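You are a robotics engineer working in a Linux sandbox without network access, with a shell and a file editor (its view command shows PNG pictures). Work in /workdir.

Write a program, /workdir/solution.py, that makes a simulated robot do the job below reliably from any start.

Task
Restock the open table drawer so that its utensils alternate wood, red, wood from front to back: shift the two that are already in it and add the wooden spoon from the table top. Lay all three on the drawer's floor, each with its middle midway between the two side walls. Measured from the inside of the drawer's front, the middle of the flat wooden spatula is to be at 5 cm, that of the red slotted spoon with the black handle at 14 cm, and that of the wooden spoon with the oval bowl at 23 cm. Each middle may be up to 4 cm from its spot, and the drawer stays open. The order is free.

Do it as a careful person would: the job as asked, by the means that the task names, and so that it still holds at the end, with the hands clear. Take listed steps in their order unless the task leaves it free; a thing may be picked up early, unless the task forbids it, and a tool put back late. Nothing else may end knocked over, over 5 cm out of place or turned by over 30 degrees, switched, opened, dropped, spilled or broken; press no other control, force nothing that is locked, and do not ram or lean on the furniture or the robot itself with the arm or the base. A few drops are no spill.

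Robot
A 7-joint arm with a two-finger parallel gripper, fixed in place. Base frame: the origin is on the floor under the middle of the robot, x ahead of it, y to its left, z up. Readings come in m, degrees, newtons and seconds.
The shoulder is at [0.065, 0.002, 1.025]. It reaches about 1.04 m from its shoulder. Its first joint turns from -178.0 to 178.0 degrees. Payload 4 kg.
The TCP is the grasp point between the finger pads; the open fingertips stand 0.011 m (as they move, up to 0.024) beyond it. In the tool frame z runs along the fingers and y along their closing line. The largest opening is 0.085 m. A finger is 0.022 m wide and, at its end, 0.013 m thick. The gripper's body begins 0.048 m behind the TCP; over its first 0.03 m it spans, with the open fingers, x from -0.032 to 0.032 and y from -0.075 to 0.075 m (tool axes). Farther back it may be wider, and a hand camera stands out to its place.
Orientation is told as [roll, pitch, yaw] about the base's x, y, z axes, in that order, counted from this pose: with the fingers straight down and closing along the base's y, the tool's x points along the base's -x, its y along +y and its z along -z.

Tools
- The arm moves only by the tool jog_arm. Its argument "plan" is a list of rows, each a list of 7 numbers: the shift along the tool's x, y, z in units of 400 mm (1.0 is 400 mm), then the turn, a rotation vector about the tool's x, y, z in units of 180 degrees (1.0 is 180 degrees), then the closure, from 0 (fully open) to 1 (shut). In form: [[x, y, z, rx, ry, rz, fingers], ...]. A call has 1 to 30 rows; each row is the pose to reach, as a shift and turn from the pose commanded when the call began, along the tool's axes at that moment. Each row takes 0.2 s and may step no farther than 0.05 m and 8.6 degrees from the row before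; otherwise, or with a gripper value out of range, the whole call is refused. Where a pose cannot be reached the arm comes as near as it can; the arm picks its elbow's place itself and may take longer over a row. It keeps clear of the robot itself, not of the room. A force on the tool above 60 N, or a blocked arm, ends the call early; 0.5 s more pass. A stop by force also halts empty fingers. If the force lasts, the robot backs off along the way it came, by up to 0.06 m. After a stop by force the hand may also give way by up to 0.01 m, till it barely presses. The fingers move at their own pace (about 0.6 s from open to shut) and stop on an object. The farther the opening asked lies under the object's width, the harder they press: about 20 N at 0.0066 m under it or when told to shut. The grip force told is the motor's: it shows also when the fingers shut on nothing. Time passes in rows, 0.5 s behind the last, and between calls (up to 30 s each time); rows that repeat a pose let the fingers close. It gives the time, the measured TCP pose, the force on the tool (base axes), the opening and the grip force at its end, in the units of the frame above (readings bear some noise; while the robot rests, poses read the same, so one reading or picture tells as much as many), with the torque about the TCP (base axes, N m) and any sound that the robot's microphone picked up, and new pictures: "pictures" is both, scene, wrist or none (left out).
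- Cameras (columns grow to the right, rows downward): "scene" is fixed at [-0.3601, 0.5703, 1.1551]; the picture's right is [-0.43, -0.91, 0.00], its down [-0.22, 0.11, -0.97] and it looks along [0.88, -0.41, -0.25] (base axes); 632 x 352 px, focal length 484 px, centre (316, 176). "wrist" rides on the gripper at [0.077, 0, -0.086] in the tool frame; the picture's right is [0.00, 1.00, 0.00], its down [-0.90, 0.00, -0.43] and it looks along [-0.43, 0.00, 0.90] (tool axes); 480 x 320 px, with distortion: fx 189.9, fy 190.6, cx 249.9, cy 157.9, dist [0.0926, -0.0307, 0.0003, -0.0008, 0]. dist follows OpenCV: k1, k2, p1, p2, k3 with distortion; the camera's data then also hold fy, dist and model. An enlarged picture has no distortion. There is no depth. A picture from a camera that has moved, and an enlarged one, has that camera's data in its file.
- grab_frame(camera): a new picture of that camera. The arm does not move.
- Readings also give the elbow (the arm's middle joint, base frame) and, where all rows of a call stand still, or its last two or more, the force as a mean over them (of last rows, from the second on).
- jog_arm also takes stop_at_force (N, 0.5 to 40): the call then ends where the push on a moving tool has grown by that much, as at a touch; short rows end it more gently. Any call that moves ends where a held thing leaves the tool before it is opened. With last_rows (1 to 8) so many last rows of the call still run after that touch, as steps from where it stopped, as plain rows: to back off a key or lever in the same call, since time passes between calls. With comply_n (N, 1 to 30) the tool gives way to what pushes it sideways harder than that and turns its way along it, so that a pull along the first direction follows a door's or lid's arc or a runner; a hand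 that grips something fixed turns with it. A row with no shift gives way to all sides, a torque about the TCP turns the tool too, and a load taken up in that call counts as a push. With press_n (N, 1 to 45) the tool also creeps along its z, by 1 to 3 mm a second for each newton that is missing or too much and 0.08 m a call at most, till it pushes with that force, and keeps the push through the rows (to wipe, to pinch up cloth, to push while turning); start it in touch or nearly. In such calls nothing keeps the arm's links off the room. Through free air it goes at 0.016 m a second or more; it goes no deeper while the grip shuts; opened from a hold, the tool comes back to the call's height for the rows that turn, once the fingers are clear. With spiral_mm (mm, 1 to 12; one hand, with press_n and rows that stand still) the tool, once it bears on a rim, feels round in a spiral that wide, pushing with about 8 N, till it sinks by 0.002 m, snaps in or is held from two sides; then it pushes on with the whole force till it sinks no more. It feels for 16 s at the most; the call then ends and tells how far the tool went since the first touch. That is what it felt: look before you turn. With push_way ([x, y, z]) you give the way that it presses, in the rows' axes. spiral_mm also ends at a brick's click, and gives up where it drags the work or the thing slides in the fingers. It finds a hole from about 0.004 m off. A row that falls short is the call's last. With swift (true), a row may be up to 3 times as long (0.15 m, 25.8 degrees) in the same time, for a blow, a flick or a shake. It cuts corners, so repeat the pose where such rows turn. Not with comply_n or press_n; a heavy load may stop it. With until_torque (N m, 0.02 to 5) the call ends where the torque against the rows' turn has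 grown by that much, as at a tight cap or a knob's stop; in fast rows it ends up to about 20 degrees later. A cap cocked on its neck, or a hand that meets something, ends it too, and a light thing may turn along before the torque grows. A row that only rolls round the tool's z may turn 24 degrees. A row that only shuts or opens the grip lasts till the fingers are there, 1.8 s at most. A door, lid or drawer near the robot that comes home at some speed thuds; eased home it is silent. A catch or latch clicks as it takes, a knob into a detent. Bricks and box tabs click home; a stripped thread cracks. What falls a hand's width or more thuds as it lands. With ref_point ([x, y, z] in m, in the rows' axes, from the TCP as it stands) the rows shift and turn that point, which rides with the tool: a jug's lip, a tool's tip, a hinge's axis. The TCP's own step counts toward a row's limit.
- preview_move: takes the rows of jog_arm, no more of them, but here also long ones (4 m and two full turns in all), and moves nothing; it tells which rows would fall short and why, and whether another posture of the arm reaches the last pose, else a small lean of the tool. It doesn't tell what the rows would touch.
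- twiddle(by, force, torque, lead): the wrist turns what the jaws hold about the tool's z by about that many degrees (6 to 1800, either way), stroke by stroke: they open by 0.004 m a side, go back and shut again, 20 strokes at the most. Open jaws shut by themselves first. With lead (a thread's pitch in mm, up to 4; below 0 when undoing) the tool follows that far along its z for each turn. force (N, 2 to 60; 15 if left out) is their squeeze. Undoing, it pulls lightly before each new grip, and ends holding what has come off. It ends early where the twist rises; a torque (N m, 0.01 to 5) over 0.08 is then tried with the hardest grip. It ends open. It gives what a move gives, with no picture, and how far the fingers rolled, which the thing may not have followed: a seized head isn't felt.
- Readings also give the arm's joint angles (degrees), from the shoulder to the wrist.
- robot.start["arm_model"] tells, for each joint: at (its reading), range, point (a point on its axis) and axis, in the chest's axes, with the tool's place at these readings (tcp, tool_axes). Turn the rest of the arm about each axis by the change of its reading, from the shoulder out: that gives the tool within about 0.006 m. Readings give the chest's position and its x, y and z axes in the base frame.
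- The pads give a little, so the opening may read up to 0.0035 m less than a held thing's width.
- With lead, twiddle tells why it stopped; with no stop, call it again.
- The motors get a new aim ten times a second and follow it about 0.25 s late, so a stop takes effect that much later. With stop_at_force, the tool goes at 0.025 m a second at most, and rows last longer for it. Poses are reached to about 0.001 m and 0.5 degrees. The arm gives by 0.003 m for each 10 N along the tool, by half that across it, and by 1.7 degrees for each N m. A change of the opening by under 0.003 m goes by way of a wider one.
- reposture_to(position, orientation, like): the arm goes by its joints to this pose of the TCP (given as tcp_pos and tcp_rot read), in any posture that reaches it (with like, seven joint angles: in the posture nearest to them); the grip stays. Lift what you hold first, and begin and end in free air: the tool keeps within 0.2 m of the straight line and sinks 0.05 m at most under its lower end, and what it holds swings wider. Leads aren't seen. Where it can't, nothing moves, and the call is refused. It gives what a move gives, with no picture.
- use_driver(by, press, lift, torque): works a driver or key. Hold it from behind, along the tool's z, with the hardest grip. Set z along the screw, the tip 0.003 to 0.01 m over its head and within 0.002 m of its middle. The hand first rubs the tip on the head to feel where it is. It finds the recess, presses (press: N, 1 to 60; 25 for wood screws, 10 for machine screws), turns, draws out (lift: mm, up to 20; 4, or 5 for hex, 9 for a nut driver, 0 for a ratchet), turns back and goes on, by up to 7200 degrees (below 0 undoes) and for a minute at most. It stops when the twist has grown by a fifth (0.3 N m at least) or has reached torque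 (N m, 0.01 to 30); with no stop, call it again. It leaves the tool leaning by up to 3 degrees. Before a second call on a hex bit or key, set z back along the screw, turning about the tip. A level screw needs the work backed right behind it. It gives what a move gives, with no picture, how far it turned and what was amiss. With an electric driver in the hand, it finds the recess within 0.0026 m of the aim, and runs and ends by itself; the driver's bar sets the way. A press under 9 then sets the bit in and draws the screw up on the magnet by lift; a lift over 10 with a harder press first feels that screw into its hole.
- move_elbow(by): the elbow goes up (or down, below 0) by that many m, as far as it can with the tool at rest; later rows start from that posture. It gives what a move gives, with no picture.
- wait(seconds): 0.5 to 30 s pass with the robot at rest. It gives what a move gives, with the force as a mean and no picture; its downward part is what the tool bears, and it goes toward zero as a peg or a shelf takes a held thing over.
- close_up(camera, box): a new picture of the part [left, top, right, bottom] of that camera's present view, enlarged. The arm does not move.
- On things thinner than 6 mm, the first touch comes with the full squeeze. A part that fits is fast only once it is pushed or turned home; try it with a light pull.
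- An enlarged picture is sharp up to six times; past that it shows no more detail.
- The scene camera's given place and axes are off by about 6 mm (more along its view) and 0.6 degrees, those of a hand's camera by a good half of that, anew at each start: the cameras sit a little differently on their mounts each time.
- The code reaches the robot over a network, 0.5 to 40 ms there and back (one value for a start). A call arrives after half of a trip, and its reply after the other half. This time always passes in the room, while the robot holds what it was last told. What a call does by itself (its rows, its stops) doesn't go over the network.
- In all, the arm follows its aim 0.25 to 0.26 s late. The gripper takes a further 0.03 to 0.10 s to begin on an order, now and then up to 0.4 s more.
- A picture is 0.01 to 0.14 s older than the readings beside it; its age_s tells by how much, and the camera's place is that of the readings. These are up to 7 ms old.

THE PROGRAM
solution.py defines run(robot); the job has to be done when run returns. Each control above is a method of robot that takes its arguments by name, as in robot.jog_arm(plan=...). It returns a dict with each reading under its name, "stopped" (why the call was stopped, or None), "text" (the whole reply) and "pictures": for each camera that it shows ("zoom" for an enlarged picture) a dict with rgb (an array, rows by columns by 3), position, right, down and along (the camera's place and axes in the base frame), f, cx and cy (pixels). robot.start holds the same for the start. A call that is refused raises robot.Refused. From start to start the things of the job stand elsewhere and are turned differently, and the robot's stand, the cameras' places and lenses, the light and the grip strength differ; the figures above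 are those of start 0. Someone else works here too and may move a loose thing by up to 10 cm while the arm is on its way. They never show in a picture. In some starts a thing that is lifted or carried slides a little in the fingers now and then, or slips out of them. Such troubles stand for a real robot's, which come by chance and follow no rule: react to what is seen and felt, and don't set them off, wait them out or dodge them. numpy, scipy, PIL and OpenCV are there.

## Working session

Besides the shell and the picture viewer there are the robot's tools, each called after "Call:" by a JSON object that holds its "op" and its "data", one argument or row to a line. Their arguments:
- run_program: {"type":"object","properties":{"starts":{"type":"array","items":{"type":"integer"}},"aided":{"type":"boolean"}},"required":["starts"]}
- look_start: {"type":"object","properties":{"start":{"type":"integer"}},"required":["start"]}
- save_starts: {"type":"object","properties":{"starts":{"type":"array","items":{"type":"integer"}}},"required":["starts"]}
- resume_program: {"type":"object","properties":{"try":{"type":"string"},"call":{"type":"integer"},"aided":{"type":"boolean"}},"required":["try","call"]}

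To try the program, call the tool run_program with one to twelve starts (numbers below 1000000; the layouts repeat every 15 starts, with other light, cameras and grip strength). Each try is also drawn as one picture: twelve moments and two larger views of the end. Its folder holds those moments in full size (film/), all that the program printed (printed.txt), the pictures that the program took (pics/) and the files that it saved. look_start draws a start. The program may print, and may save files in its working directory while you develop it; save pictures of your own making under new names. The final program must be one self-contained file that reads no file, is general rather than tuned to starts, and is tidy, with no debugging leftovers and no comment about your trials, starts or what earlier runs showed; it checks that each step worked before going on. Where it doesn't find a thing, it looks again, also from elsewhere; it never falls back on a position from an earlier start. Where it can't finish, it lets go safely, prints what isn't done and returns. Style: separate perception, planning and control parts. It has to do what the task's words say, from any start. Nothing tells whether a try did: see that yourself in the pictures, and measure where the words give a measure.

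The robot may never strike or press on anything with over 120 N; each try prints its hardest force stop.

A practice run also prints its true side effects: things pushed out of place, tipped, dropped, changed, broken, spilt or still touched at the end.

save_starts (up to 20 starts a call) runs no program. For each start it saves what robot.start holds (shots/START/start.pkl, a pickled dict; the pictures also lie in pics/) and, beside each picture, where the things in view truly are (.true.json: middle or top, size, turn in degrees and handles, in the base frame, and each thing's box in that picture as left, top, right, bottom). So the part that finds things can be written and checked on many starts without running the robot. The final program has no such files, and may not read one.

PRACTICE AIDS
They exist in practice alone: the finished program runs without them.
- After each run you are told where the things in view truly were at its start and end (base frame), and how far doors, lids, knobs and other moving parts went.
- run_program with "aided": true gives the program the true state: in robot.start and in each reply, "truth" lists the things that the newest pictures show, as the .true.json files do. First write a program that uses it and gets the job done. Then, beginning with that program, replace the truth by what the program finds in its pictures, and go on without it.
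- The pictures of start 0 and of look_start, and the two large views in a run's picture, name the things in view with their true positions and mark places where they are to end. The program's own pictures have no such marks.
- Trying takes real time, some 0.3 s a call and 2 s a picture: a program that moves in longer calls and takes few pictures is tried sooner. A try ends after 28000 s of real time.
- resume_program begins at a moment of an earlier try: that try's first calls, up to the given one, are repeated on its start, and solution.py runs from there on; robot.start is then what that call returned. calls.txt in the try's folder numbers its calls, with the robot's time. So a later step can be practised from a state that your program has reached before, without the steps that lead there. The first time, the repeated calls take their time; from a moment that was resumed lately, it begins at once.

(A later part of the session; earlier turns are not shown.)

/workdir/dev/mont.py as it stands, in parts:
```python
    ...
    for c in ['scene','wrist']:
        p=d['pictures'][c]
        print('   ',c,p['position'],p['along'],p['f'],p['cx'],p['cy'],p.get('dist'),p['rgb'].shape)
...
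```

View /workdir/dev/ms0.png

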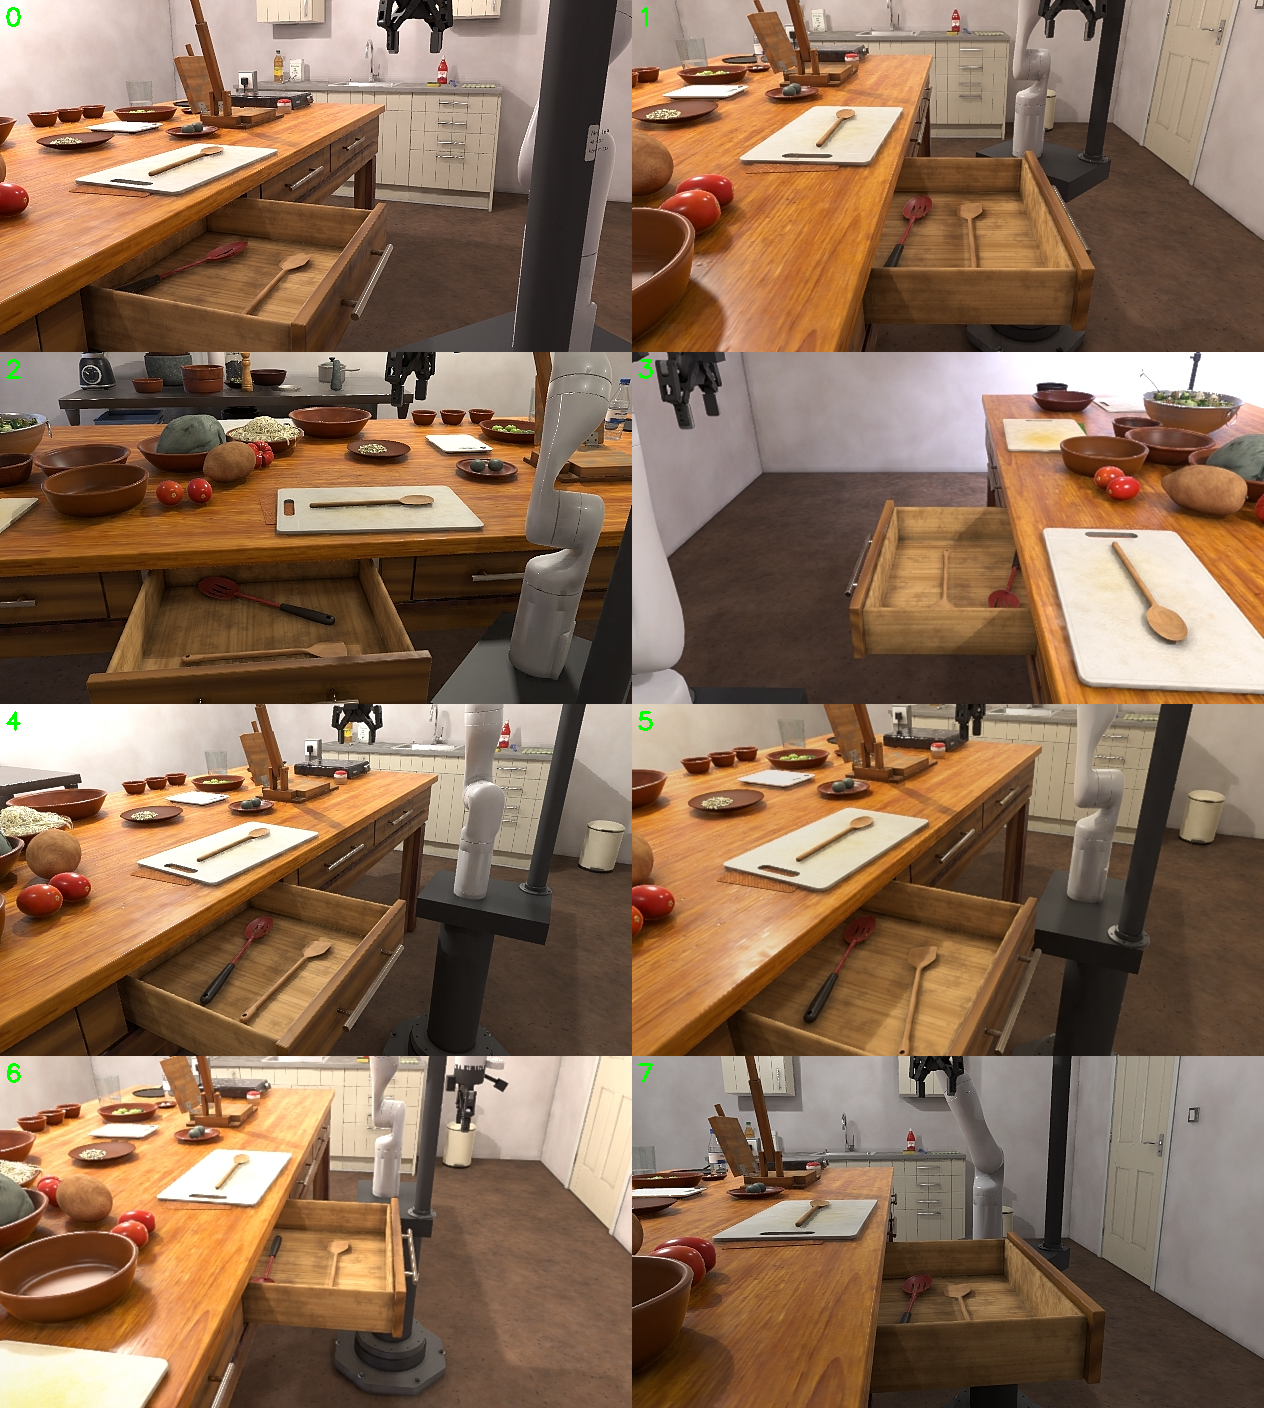

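View /workdir/dev/ms1.png

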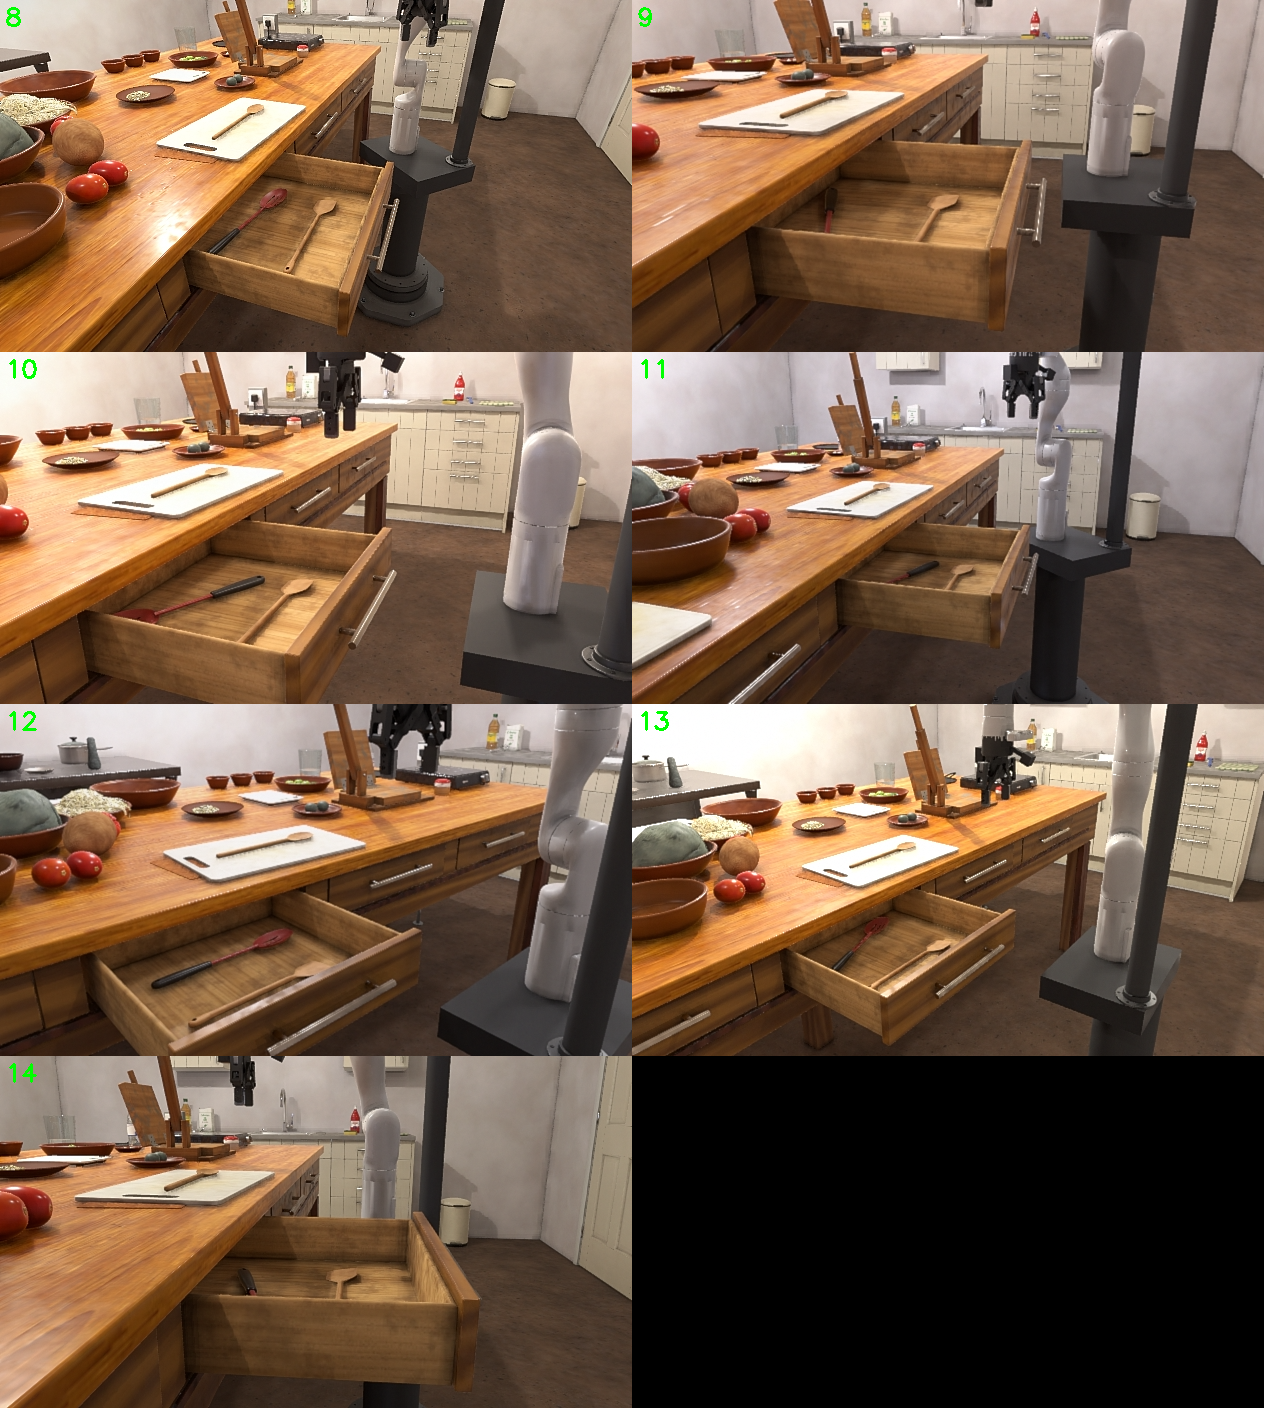

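View /workdir/dev/mw.png

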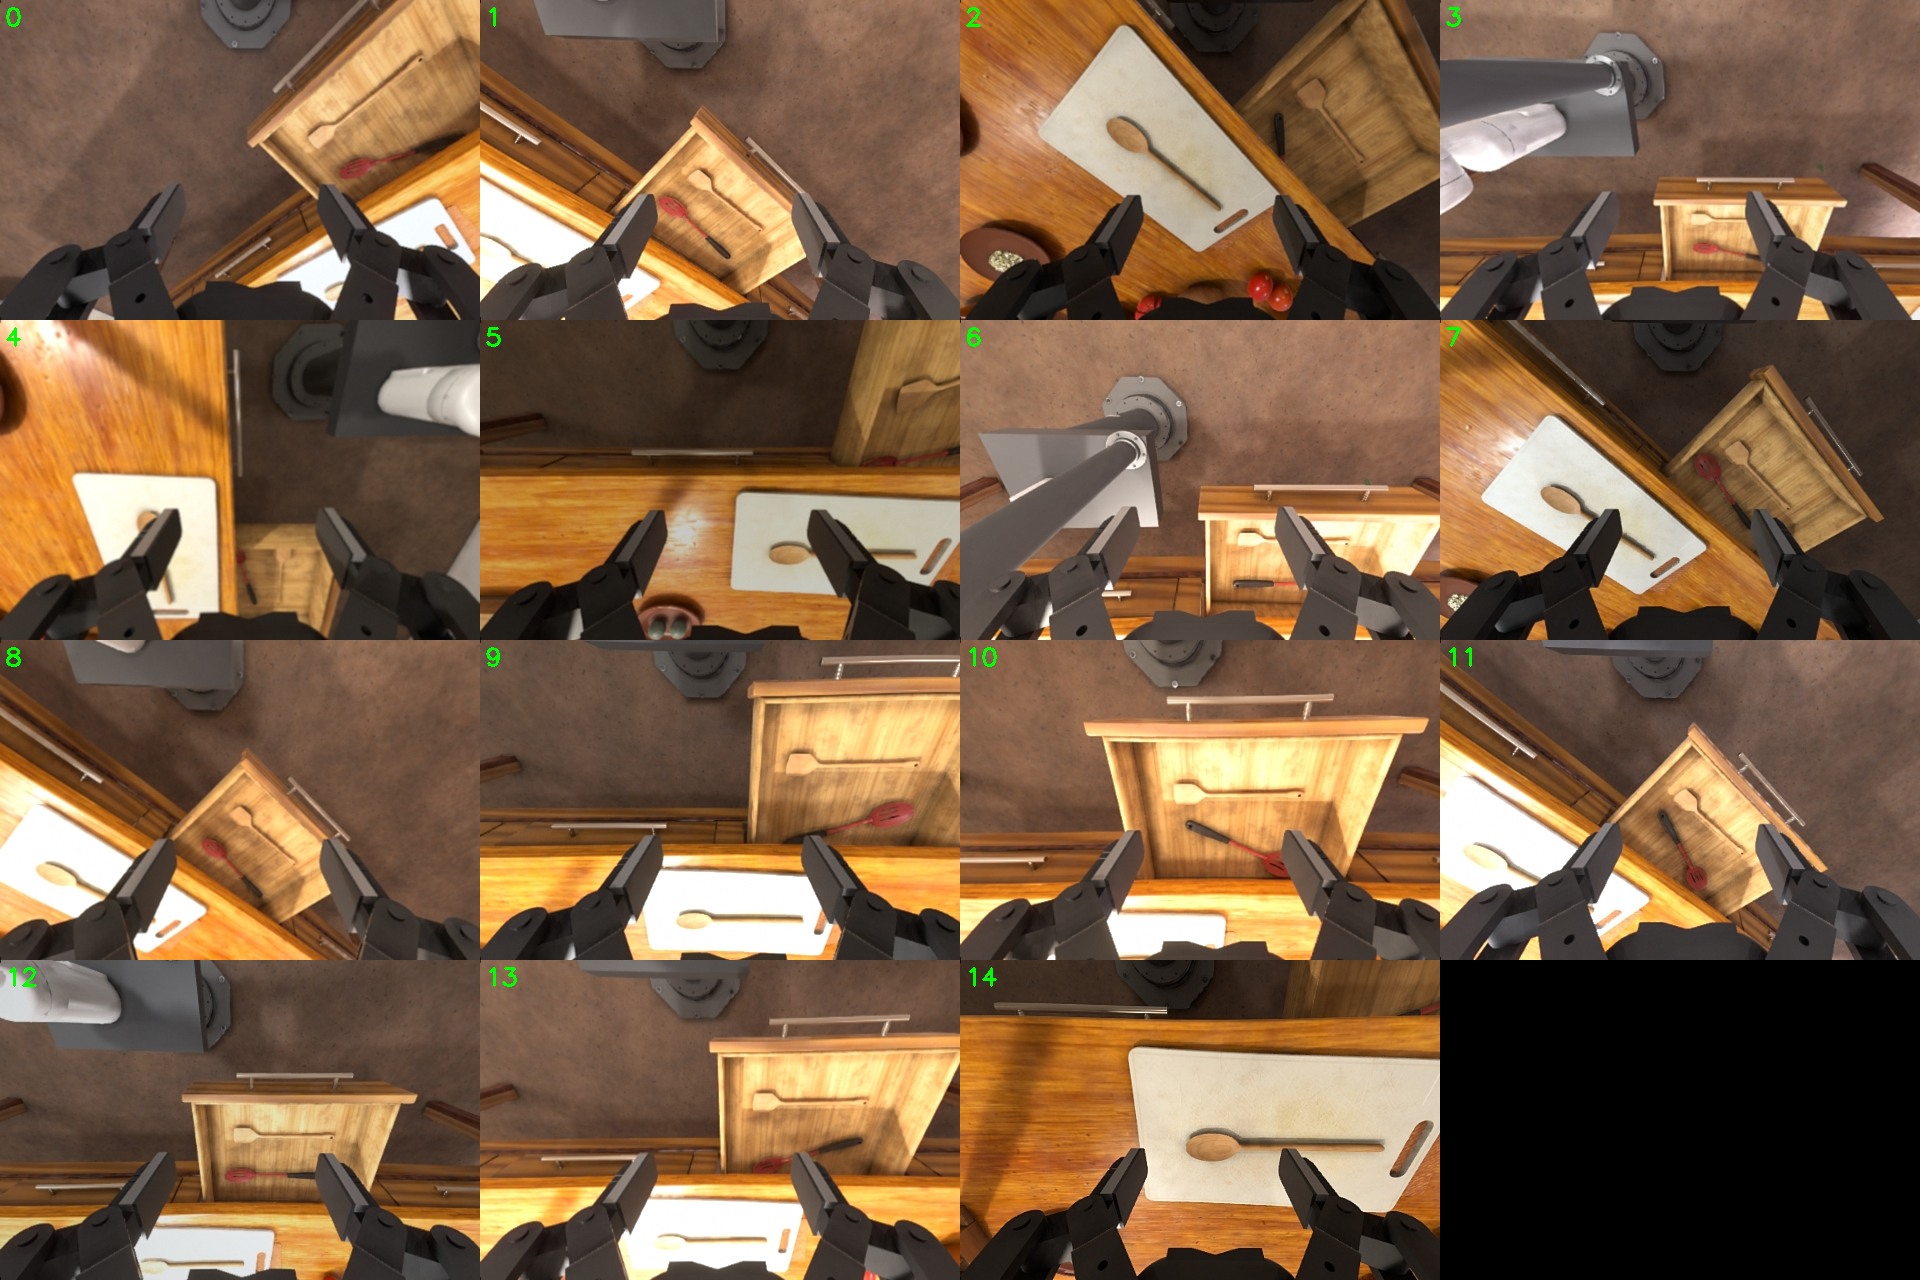

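```bash
cd /workdir; cat > dev/base.py <<'E'
import numpy as np, cv2, pickle, time
from scipy.spatial.transform import Rotation as Rot
DOWN=np.diag([-1.,1.,-1.])
def rpy2R(a): return Rot.from_euler('xyz',a,degrees=True).as_matrix()@DOWN
def R2rpy(R): return Rot.from_matrix(R@DOWN.T).as_euler('xyz',degrees=True)
def rot(ax,deg): return Rot.from_rotvec(np.array(ax,float)/np.linalg.norm(ax)*np.radians(deg)).as_matrix()
class Arm:
    def __init__(s,robot): s.r=robot; s.last=robot.start; s.c=0.; s.log=[]
    @property
    def p(s): return np.array(s.last['tcp_pos'])
    @property
    def R(s): return rpy2R(s.last['tcp_rot'])
    def go(s,p,R=None,c=None,step=.04,**kw):
        if c is not None: s.c=c
        R=s.R if R is None else R
        d=s.R.T@(np.array(p)-s.p); w=Rot.from_matrix(s.R.T@R).as_rotvec(degrees=True)
        n=int(max(1,np.ceil(np.linalg.norm(d)/step),np.ceil(np.linalg.norm(w)/7.5)))
        n=min(n,30)
        rows=[list(d*k/n/.4)+list(w*k/n/180)+[s.c] for k in range(1,n+1)]
        s.last=s.r.jog_arm(plan=rows,**kw)
        print('go',np.round(p,3),'->',s.last['text'].replace('\n',' | '))
        return s.last
    def pic(s,tag,cam,box=None):
        o=s.r.grab_frame(camera=cam) if box is None else s.r.close_up(camera=cam,box=box)
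        P=list(o['pictures'].values())[0]
        s.log.append(dict(tag=tag,pic=P,p=s.p,R=s.R,w=s.last['grip_width'],truth=o.get('truth')))
        print(tag,{k:(v if k!='rgb' else v.shape) for k,v in P.items()}, [k for k in o])
        return P
    def save(s): pickle.dump(s.log,open('log.pkl','wb'))
E
cat dev/base.py > solution.py; cat >> solution.py <<'E'
def proj(P,X):
    d=np.array(X)-P['position']; z=d@P['along']
    return P['cx']+P['f']*(d@P['right'])/z, P['cy']+P['f']*(d@P['down'])/z
def run(robot):
    a=Arm(robot)
    print(robot.start.get('truth'))
    S=robot.start['pictures']['scene']
    C=S['position']; f=S['along'].copy(); f[2]=0; f/=np.linalg.norm(f)
    yaw=np.degrees(np.arctan2(f[1],f[0]))
    p=np.array([0.2,0.42,1.13])
    v=p-C; yaw=np.degrees(np.arctan2(v[1],v[0]))
    def shot(tag):
        u,w=proj(S,a.p+[0,0,.07]); a.pic(tag,'scene',[u-110,max(0,w-90),u+110,max(0,w-90)+180])
    p[2]=1.08
    for c in [0,.5,.65,.85,1.]:
        a.go(p,rpy2R([0,0,yaw]),c); a.go(p); a.go(p); shot(f'front{c}')
    a.go(p,rpy2R([0,0,yaw+90]),0.); shot('side')
    a.go([.33,.435,1.08],rpy2R([0,0,0]),0.)
    a.pic('v0','wrist'); a.pic('v0z','wrist',[60,0,440,320]);a.pic('v0z2','wrist',[140,60,360,200])
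    a.go([.45,.435,1.02],rpy2R([0,20,0]),0.)
    a.pic('v1','wrist'); a.pic('v1z','wrist',[0,0,480,320])
    a.go([.60,.435,1.05],rpy2R([0,20,0]),0.)
    a.pic('v2','wrist'); a.pic('v2z','wrist',[0,0,480,320])
    a.pic('sz','scene',[60,160,440,352])
    print(robot.preview_move(plan=[[-1.2,0,0,0,0,0,0]]))
    a.save()
E
```

```text
(no output)
```

Call:
{"op": "run_program", "data": {
  "starts": [12],
  "aided": true
}}

```text
start 12: the program ran to its end; ended at 21 s after 34 calls; force stops 0; side effects: none; picture: runs/002_start12/film.png
truly, at the start (base frame, m): wooden spatula middle [0.395, 0.435, 0.759], turned -90.0 degrees; spoon drawer top [0.463, 0.435, 0.754], turned -90.0 degrees; slotted spoon middle [0.54, 0.416, 0.765], turned -91.0 degrees; wooden spoon middle [0.724, 0.173, 0.919], turned -90.0 degrees
truly, at the end (base frame, m): wooden spatula middle [0.395, 0.435, 0.759], turned -90.0 degrees; spoon drawer top [0.463, 0.435, 0.754], turned -90.0 degrees; slotted spoon middle [0.54, 0.416, 0.765], turned -91.0 degrees; wooden spoon middle [0.724, 0.173, 0.919], turned -90.0 degrees; second table drawer middle [0.404, 0.435, 0.782], slid to 0.33 (shut 0.0, open 0.33); non-slip mat middle [0.758, 0.288, 0.901], turned -85.0 degrees; worn chopping board middle [0.724, 0.173, 0.906], turned -93.0 degrees; plum tomato middle [0.822, 0.584, 0.929]; plum tomato middle [0.808, 0.653, 0.93]
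truly, parts that move: second table drawer slides from 0 (shut) to 330 (open) mm: 330 at the start, 330 to 330 on the way, 330 at the end
294]), 'right': array([-0.0045,  1.    ,  0.0033]), 'down': array([0.9954, 0.0042, 0.0962]), 'along': array([ 0.0962,  0.0038, -0.9954]), 'f': 199.6, 'cx': 247.5, 'cy': 158.1, 'age_s': 0.034, 'rgb': (320, 480, 3)} ['stopped', 'text', '1.05 times; it has an f, cx and cy of its own', 'truth', 'pictures']
sz {'position': array([-0.2242,  0.8788,  1.2509]), 'right': array([-0.6701, -0.7423,  0.    ]), 'down': array([-0.2561,  0.2312, -0.9386]), 'along': array([ 0.6967, -0.6289, -0.3451]), 'f': 804.2, 'cx': 425.8, 'cy': 59.3, 'age_s': 0.113, 'rgb': (352, 632, 3)} ['stopped', 'text', '1.66 times; it has an f, cx and cy of its own', 'truth', 'pictures']
{'stopped': None, 'text': 'would fall short: row 1 (row 1: joint 6 at its end (1 is at the shoulder); short by 0.474 m and 0.0 degrees; no clear posture reaches the last pose from here)', 'would fall short': 'row 1 (row 1: joint 6 at its end (1 is at the shoulder); short by 0.474 m and 0.0 degrees; no clear posture reaches the last pose from here)', 'truth': [{'name': 'wooden spatula', 'centre': [0.395, 0.435, 0.759], 'size': [0.297, 0.057, 0.011], 'yaw': -90.0, 'tilt': 0, 'foot_top_z': [0.753, 0.765], 'handles': [[0.395, 0.496, 0.759]]}, {'name': 'spoon drawer', 'top': [0.463, 0.435, 0.754], 'size': [0.45, 0.4], 'yaw': -90.0}, {'name': 'slotted spoon', 'centre': [0.54, 0.416, 0.765], 'size': [0.324, 0.066, 0.023], 'yaw': -91.0, 'tilt': 0, 'foot_top_z': [0.753, 0.777], 'handles': [[0.542, 0.52, 0.762]]}, {'name': 'wooden spoon', 'centre': [0.724, 0.173, 0.919], 'size': [0.299, 0.048, 0.016], 'yaw': -90.0, 'tilt': 0, 'foot_top_z': [0.911, 0.927], 'handles': [[0.724, 0.232, 0.917]]}, {'name': 'second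 table drawer', 'centre': [0.404, 0.435, 0.782], 'handles': [[0.204, 0.435, 0.81]], 'moves': 'slides', 'axis': [-1.0, 0.0, 0.0], 'now': 0.33, 'shut_open': [0.0, 0.33]}, {'name': 'non-slip mat', 'centre': [0.758, 0.288, 0.901], 'size': [0.29, 0.175, 0.002], 'yaw': -85.0, 'tilt': 0, 'foot_top_z': [0.9, 0.902]}, {'name': 'worn chopping board', 'centre': [0.724, 0.173, 0.906], 'size': [0.45, 0.27, 0.009], 'yaw': -93.0, 'tilt': 0, 'foot_top_z': [0.902, 0.911]}, {'name': 'plum tomato', 'centre': [0.822, 0.584, 0.929], 'corners': [[0.861, 0.583, 0.928], [0.851, 0.61, 0.928], [0.784, 0.588, 0.929], [0.802, 0.554, 0.925]], 'top_z': 0.957}, {'name': 'plum tomato', 'centre': [0.808, 0.653, 0.93], 'corners': [[0.846, 0.651, 0.93], [0.827, 0.684, 0.927], [0.773, 0.661, 0.934], [0.791, 0.621, 0.926]], 'top_z': 0.96}], 'pictures': {}}
```

```bash
cd /workdir; ls -R runs/002_start12 | head -60; grep '^go' runs/002_start12/printed.txt | cut -c1-330 | tail -6; cat > dev/show.py <<'E'
import pickle,sys,cv2,numpy as np
L=pickle.load(open(sys.argv[1],'rb'))
cols=int(sys.argv[2]); tags=sys.argv[3:]
ims=[]
for e in L:
    if e['tag'] in tags or not tags:
        im=e['pic']['rgb'].copy(); cv2.putText(im,e['tag']+' %.3f'%e['w'],(5,20),0,.6,(0,255,0),2); ims.append(im); print(e['tag'],im.shape,e['pic']['f'])
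H=max(i.shape[0] for i in ims);W=max(i.shape[1] for i in ims)
ims=[np.pad(i,((0,H-i.shape[0]),(0,W-i.shape[1]),(0,0))) for i in ims]
while len(ims)%cols: ims.append(ims[0]*0)
cv2.imwrite('dev/v.png',np.vstack([np.hstack(ims[k:k+cols]) for k in range(0,len(ims),cols)])[...,::-1])
E
python3 dev/show.py runs/002_start12/log.pkl 3
```

```text
runs/002_start12:
calls.txt
film
film.png
log.pkl
pics
printed.txt
solution.py

runs/002_start12/film:
00_0s.png
01_0s.png
02_5s.png
03_5s.png
04_5s.png
05_11s.png
06_11s.png
07_17s.png
08_17s.png
09_17s.png
10_21s.png
11_21s.png

runs/002_start12/pics:
000_scene.json
000_scene.png
000_wrist.json
000_wrist.png
004_zoom.json
004_zoom.png
009_zoom.json
009_zoom.png
013_zoom.json
013_zoom.png
018_zoom.json
018_zoom.png
022_zoom.json
022_zoom.png
025_zoom.json
025_zoom.png
027_wrist.json
027_wrist.png
028_zoom.json
028_zoom.png
029_zoom.json
029_zoom.png
031_wrist.json
031_wrist.png
032_zoom.json
032_zoom.png
034_wrist.json
034_wrist.png
035_zoom.json
035_zoom.png
036_zoom.json
036_zoom.png
go [0.2  0.42 1.08] -> time_s: 13.2 | tcp_pos: [0.2004, 0.4199, 1.0801] | tcp_rot: [0.1, 0.0, -46.8] | contact_force: [-0.3, 0.5, 0.8] | wrist_torque: [0.02, -0.01, -0.01] | grip_width: 0.0 | grip_force: 20.3 | joint angles: [74.6, 17.9, 4.5, 78.6, -1.3, 83.5, 63.1] | elbow: [0.1026, 0.1233, 1.4238] | joints allow a turn about t
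go [0.2  0.42 1.08] -> time_s: 14.0 | tcp_pos: [0.2004, 0.4199, 1.0801] | tcp_rot: [0.1, 0.0, -46.8] | contact_force: [0.2, 0.1, 0.0] | wrist_torque: [0.0, -0.01, 0.0] | grip_width: 0.0 | grip_force: 21.0 | joint angles: [74.6, 17.9, 4.5, 78.6, -1.3, 83.5, 63.1] | elbow: [0.1026, 0.1233, 1.4238] | joints allow a turn about the t
go [0.2  0.42 1.08] -> time_s: 16.9 | tcp_pos: [0.1998, 0.4201, 1.0797] | tcp_rot: [0.3, 0.2, 42.5] | contact_force: [0.4, 0.4, 0.7] | wrist_torque: [0.02, -0.01, 0.0] | grip_width: 0.0849 | grip_force: 0.1 | joint angles: [64.6, 18.5, -9.5, 78.1, 2.7, 83.6, 148.6] | elbow: [0.1236, 0.1157, 1.4226] | joints allow a turn about th
go [0.33  0.435 1.08 ] -> time_s: 18.6 | tcp_pos: [0.3301, 0.4353, 1.0804] | tcp_rot: [-0.3, -0.2, 0.0] | contact_force: [0.3, -0.4, -0.2] | wrist_torque: [0.02, 0.0, -0.01] | grip_width: 0.0849 | grip_force: 0.0 | joint angles: [58.3, 28.2, 0.1, 62.9, 0.3, 89.1, 121.8] | elbow: [0.1687, 0.1667, 1.3959] | joints allow a turn abo
go [0.45  0.435 1.02 ] -> time_s: 20.2 | tcp_pos: [0.4498, 0.4358, 1.0208] | tcp_rot: [0.2, 20.0, 0.3] | contact_force: [0.0, 0.4, -0.7] | wrist_torque: [-0.01, 0.05, -0.01] | grip_width: 0.0849 | grip_force: 0.0 | joint angles: [40.8, 56.3, -2.2, 24.1, -12.7, 114.1, 134.3] | elbow: [0.3298, 0.2253, 1.2582] | joints allow a turn
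go [0.6   0.435 1.05 ] -> time_s: 21.4 | tcp_pos: [0.4613, 0.4362, 1.0221] | tcp_rot: [0.1, 19.9, 0.2] | contact_force: [-0.3, 0.5, -1.1] | wrist_torque: [0.0, 0.01, -0.03] | grip_width: 0.0849 | grip_force: 0.1 | joint angles: [39.4, 60.2, -9.4, 15.8, -6.6, 118.4, 132.6] | elbow: [0.3426, 0.2269, 1.2335] | out of reach, approac
front0 (352, 632, 3) 945.6
front0.5 (352, 632, 3) 945.6
front0.65 (352, 632, 3) 945.6
front0.85 (352, 632, 3) 945.6
front1.0 (352, 632, 3) 945.6
side (352, 632, 3) 945.6
v0 (320, 480, 3) 189.9
v0z (320, 480, 3) 199.5
v0z2 (320, 480, 3) 425.8
v1 (320, 480, 3) 189.9
v1z (320, 480, 3) 199.6
v2 (320, 480, 3) 189.9
v2z (320, 480, 3) 199.6
sz (352, 632, 3) 804.2
```

View /workdir/dev/v.png

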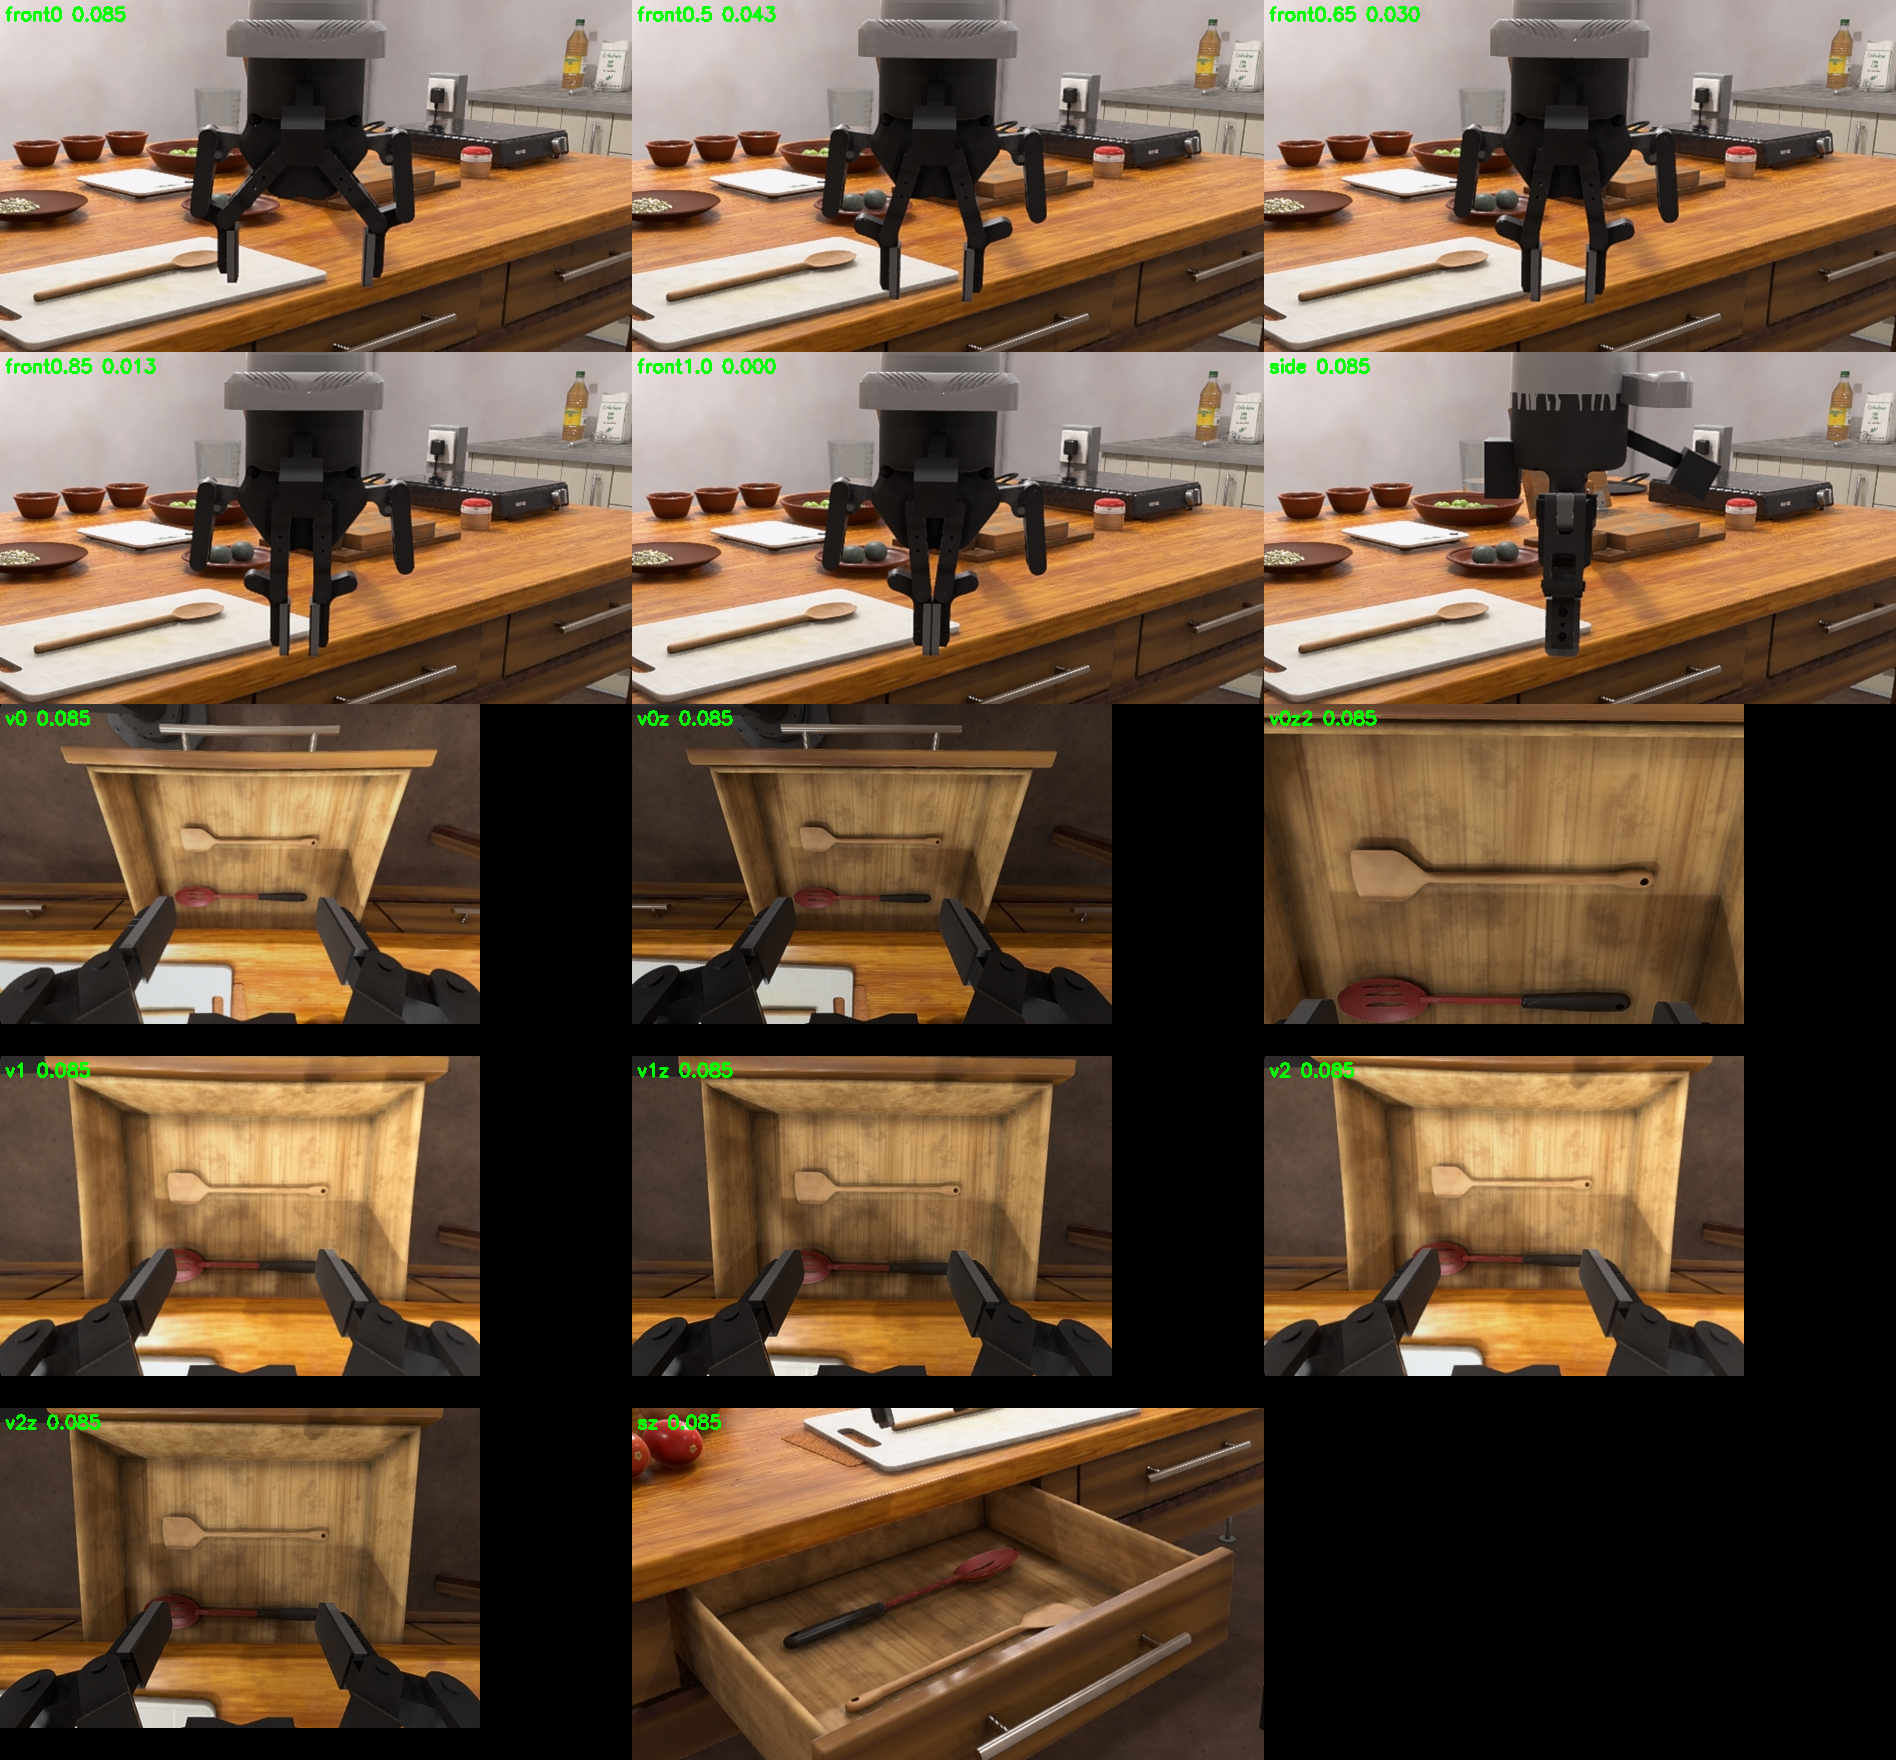

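```bash
cd /workdir; cat > dev/geo.py <<'E'
import numpy as np,cv2,pickle
def project(P,X):
    d=np.asarray(X,float)-P['position']; z=d@P['along']; x=d@P['right']/z; y=d@P['down']/z
    if P.get('dist') is not None:
        k1,k2,p1,p2,k3=P['dist']; r=x*x+y*y; s=1+k1*r+k2*r*r+k3*r**3
        x,y=x*s+2*p1*x*y+p2*(r+2*x*x), y*s+p1*(r+2*y*y)+2*p2*x*y
    return np.stack([P['cx']+P['f']*x,P['cy']+P.get('fy',P['f'])*y],-1)
def rect(P,o,a,b,ra,rb,s):
    A,B=np.meshgrid(np.arange(ra[0],ra[1],s),np.arange(rb[0],rb[1],s))
    uv=project(P,np.array(o)+A[...,None]*np.array(a)+B[...,None]*np.array(b)).astype(np.float32)-0.5
    return cv2.remap(P['rgb'],uv[...,0],uv[...,1],cv2.INTER_CUBIC)
def grid(im,ra,rb,s,g=.02):
    o=im.copy()
    for a in np.arange(np.ceil(ra[0]/g)*g,ra[1],g):
        x=int(round((a-ra[0])/s)); cv2.line(o,(x,0),(x,9999),(0,255,255),1); cv2.putText(im,'%d'%round(a*100),(x+1,10),0,.35,(255,0,0),1)
    for b in np.arange(np.ceil(rb[0]/g)*g,rb[1],g):
        y=int(round((b-rb[0])/s)); cv2.line(o,(0,y),(9999,y),(0,255,255),1); cv2.putText(im,'%d'%round(b*100),(1,y),0,.35,(255,0,0),1)
    return cv2.addWeighted(im,.75,o,.25,0)
E
cat > dev/t1.py <<'E'
from geo import *
L={e['tag']:e for e in pickle.load(open('runs/002_start12/log.pkl','rb'))}
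ims=[]
for t,ax in [('front0',1),('front0.65',1),('side',0)]:
    e=L[t]; ra=(-.11,.11); rb=(-.19,.04); s=.0004
    im=rect(e['pic'],e['p'],e['R'][:,ax],e['R'][:,2],ra,rb,s)
    im=(255*(im/255.)**.55).astype(np.uint8)
    ims.append(grid(im,ra,rb,s))
cv2.imwrite('dev/v.png',np.hstack(ims)[...,::-1])
E
PYTHONPATH=dev python3 dev/t1.py; grep '^go' runs/002_start12/printed.txt | tail -2 | cut -c300-; cat runs/002_start12/calls.txt | tail -5 | cut -c1-200
```

```text
, 1.2582] | joints allow a turn about the tool's z of: [310.0, -40.0] | chest position: [0.0001, 0.0, 1.0248] | chest axes: [[1.0, -0.0001, 0.0], [0.0001, 1.0, 0.0], [0.0, 0.0, 1.0]]
1.2335] | out of reach, approached as far as the arm can: row 1 (row 1: joint 6 at its end (1 is at the shoulder); short by 0.027 m and 0.0 degrees) | joints allow a turn about the tool's z of: [310.0, -40.0] | chest position: [0.0, 0.0, 1.0248] | chest axes: [[1.0, 0.0, 0.0], [0.0, 1.0, 0.0], [0.0, 0.0, 1.0]]
30 21.4 s jog_arm
31 21.4 s grab_frame
32 21.4 s close_up
33 21.4 s close_up
34 21.4 s preview_moveTraceback (most recent call last):
  File "/workdir/dev/t1.py", line 1, in <module>
    from geo import *
  File "/workdir/dev/geo.py", line 1, in <module>
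    import numpy as np,cv2,pickle
ModuleNotFoundError: No module named 'cv2'
```

View /workdir/dev/v.png

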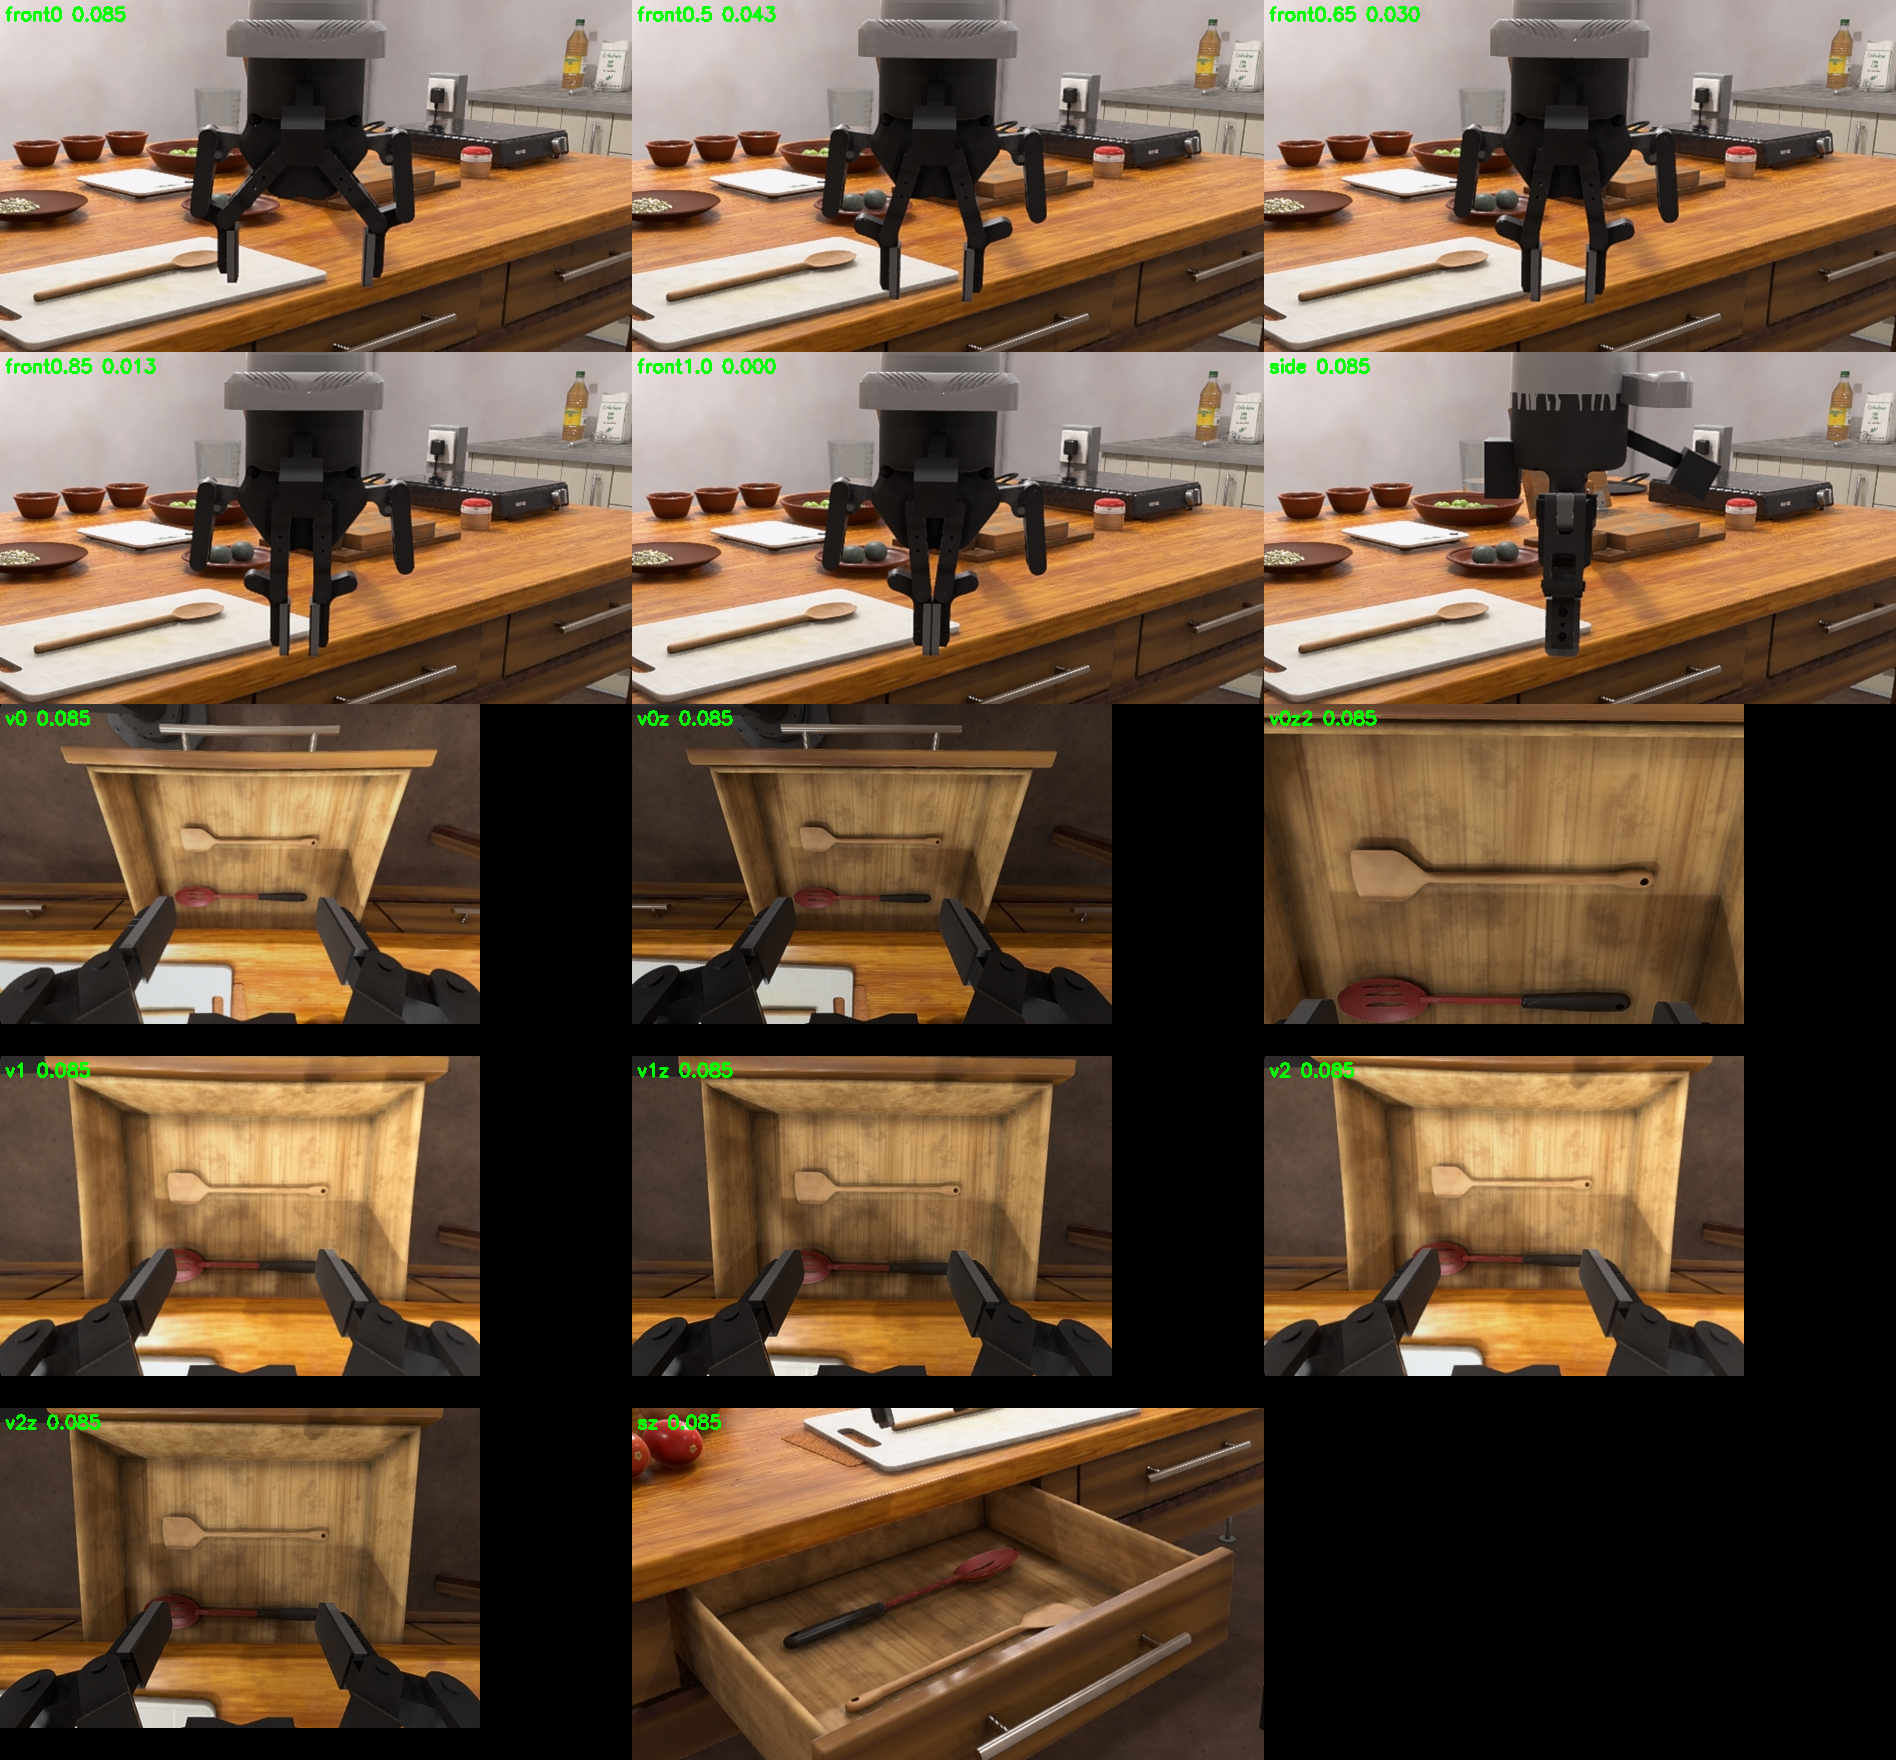

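```bash
cd /workdir; rm dev/v.png; python3 dev/t1.py
```

```text
(no output)
```

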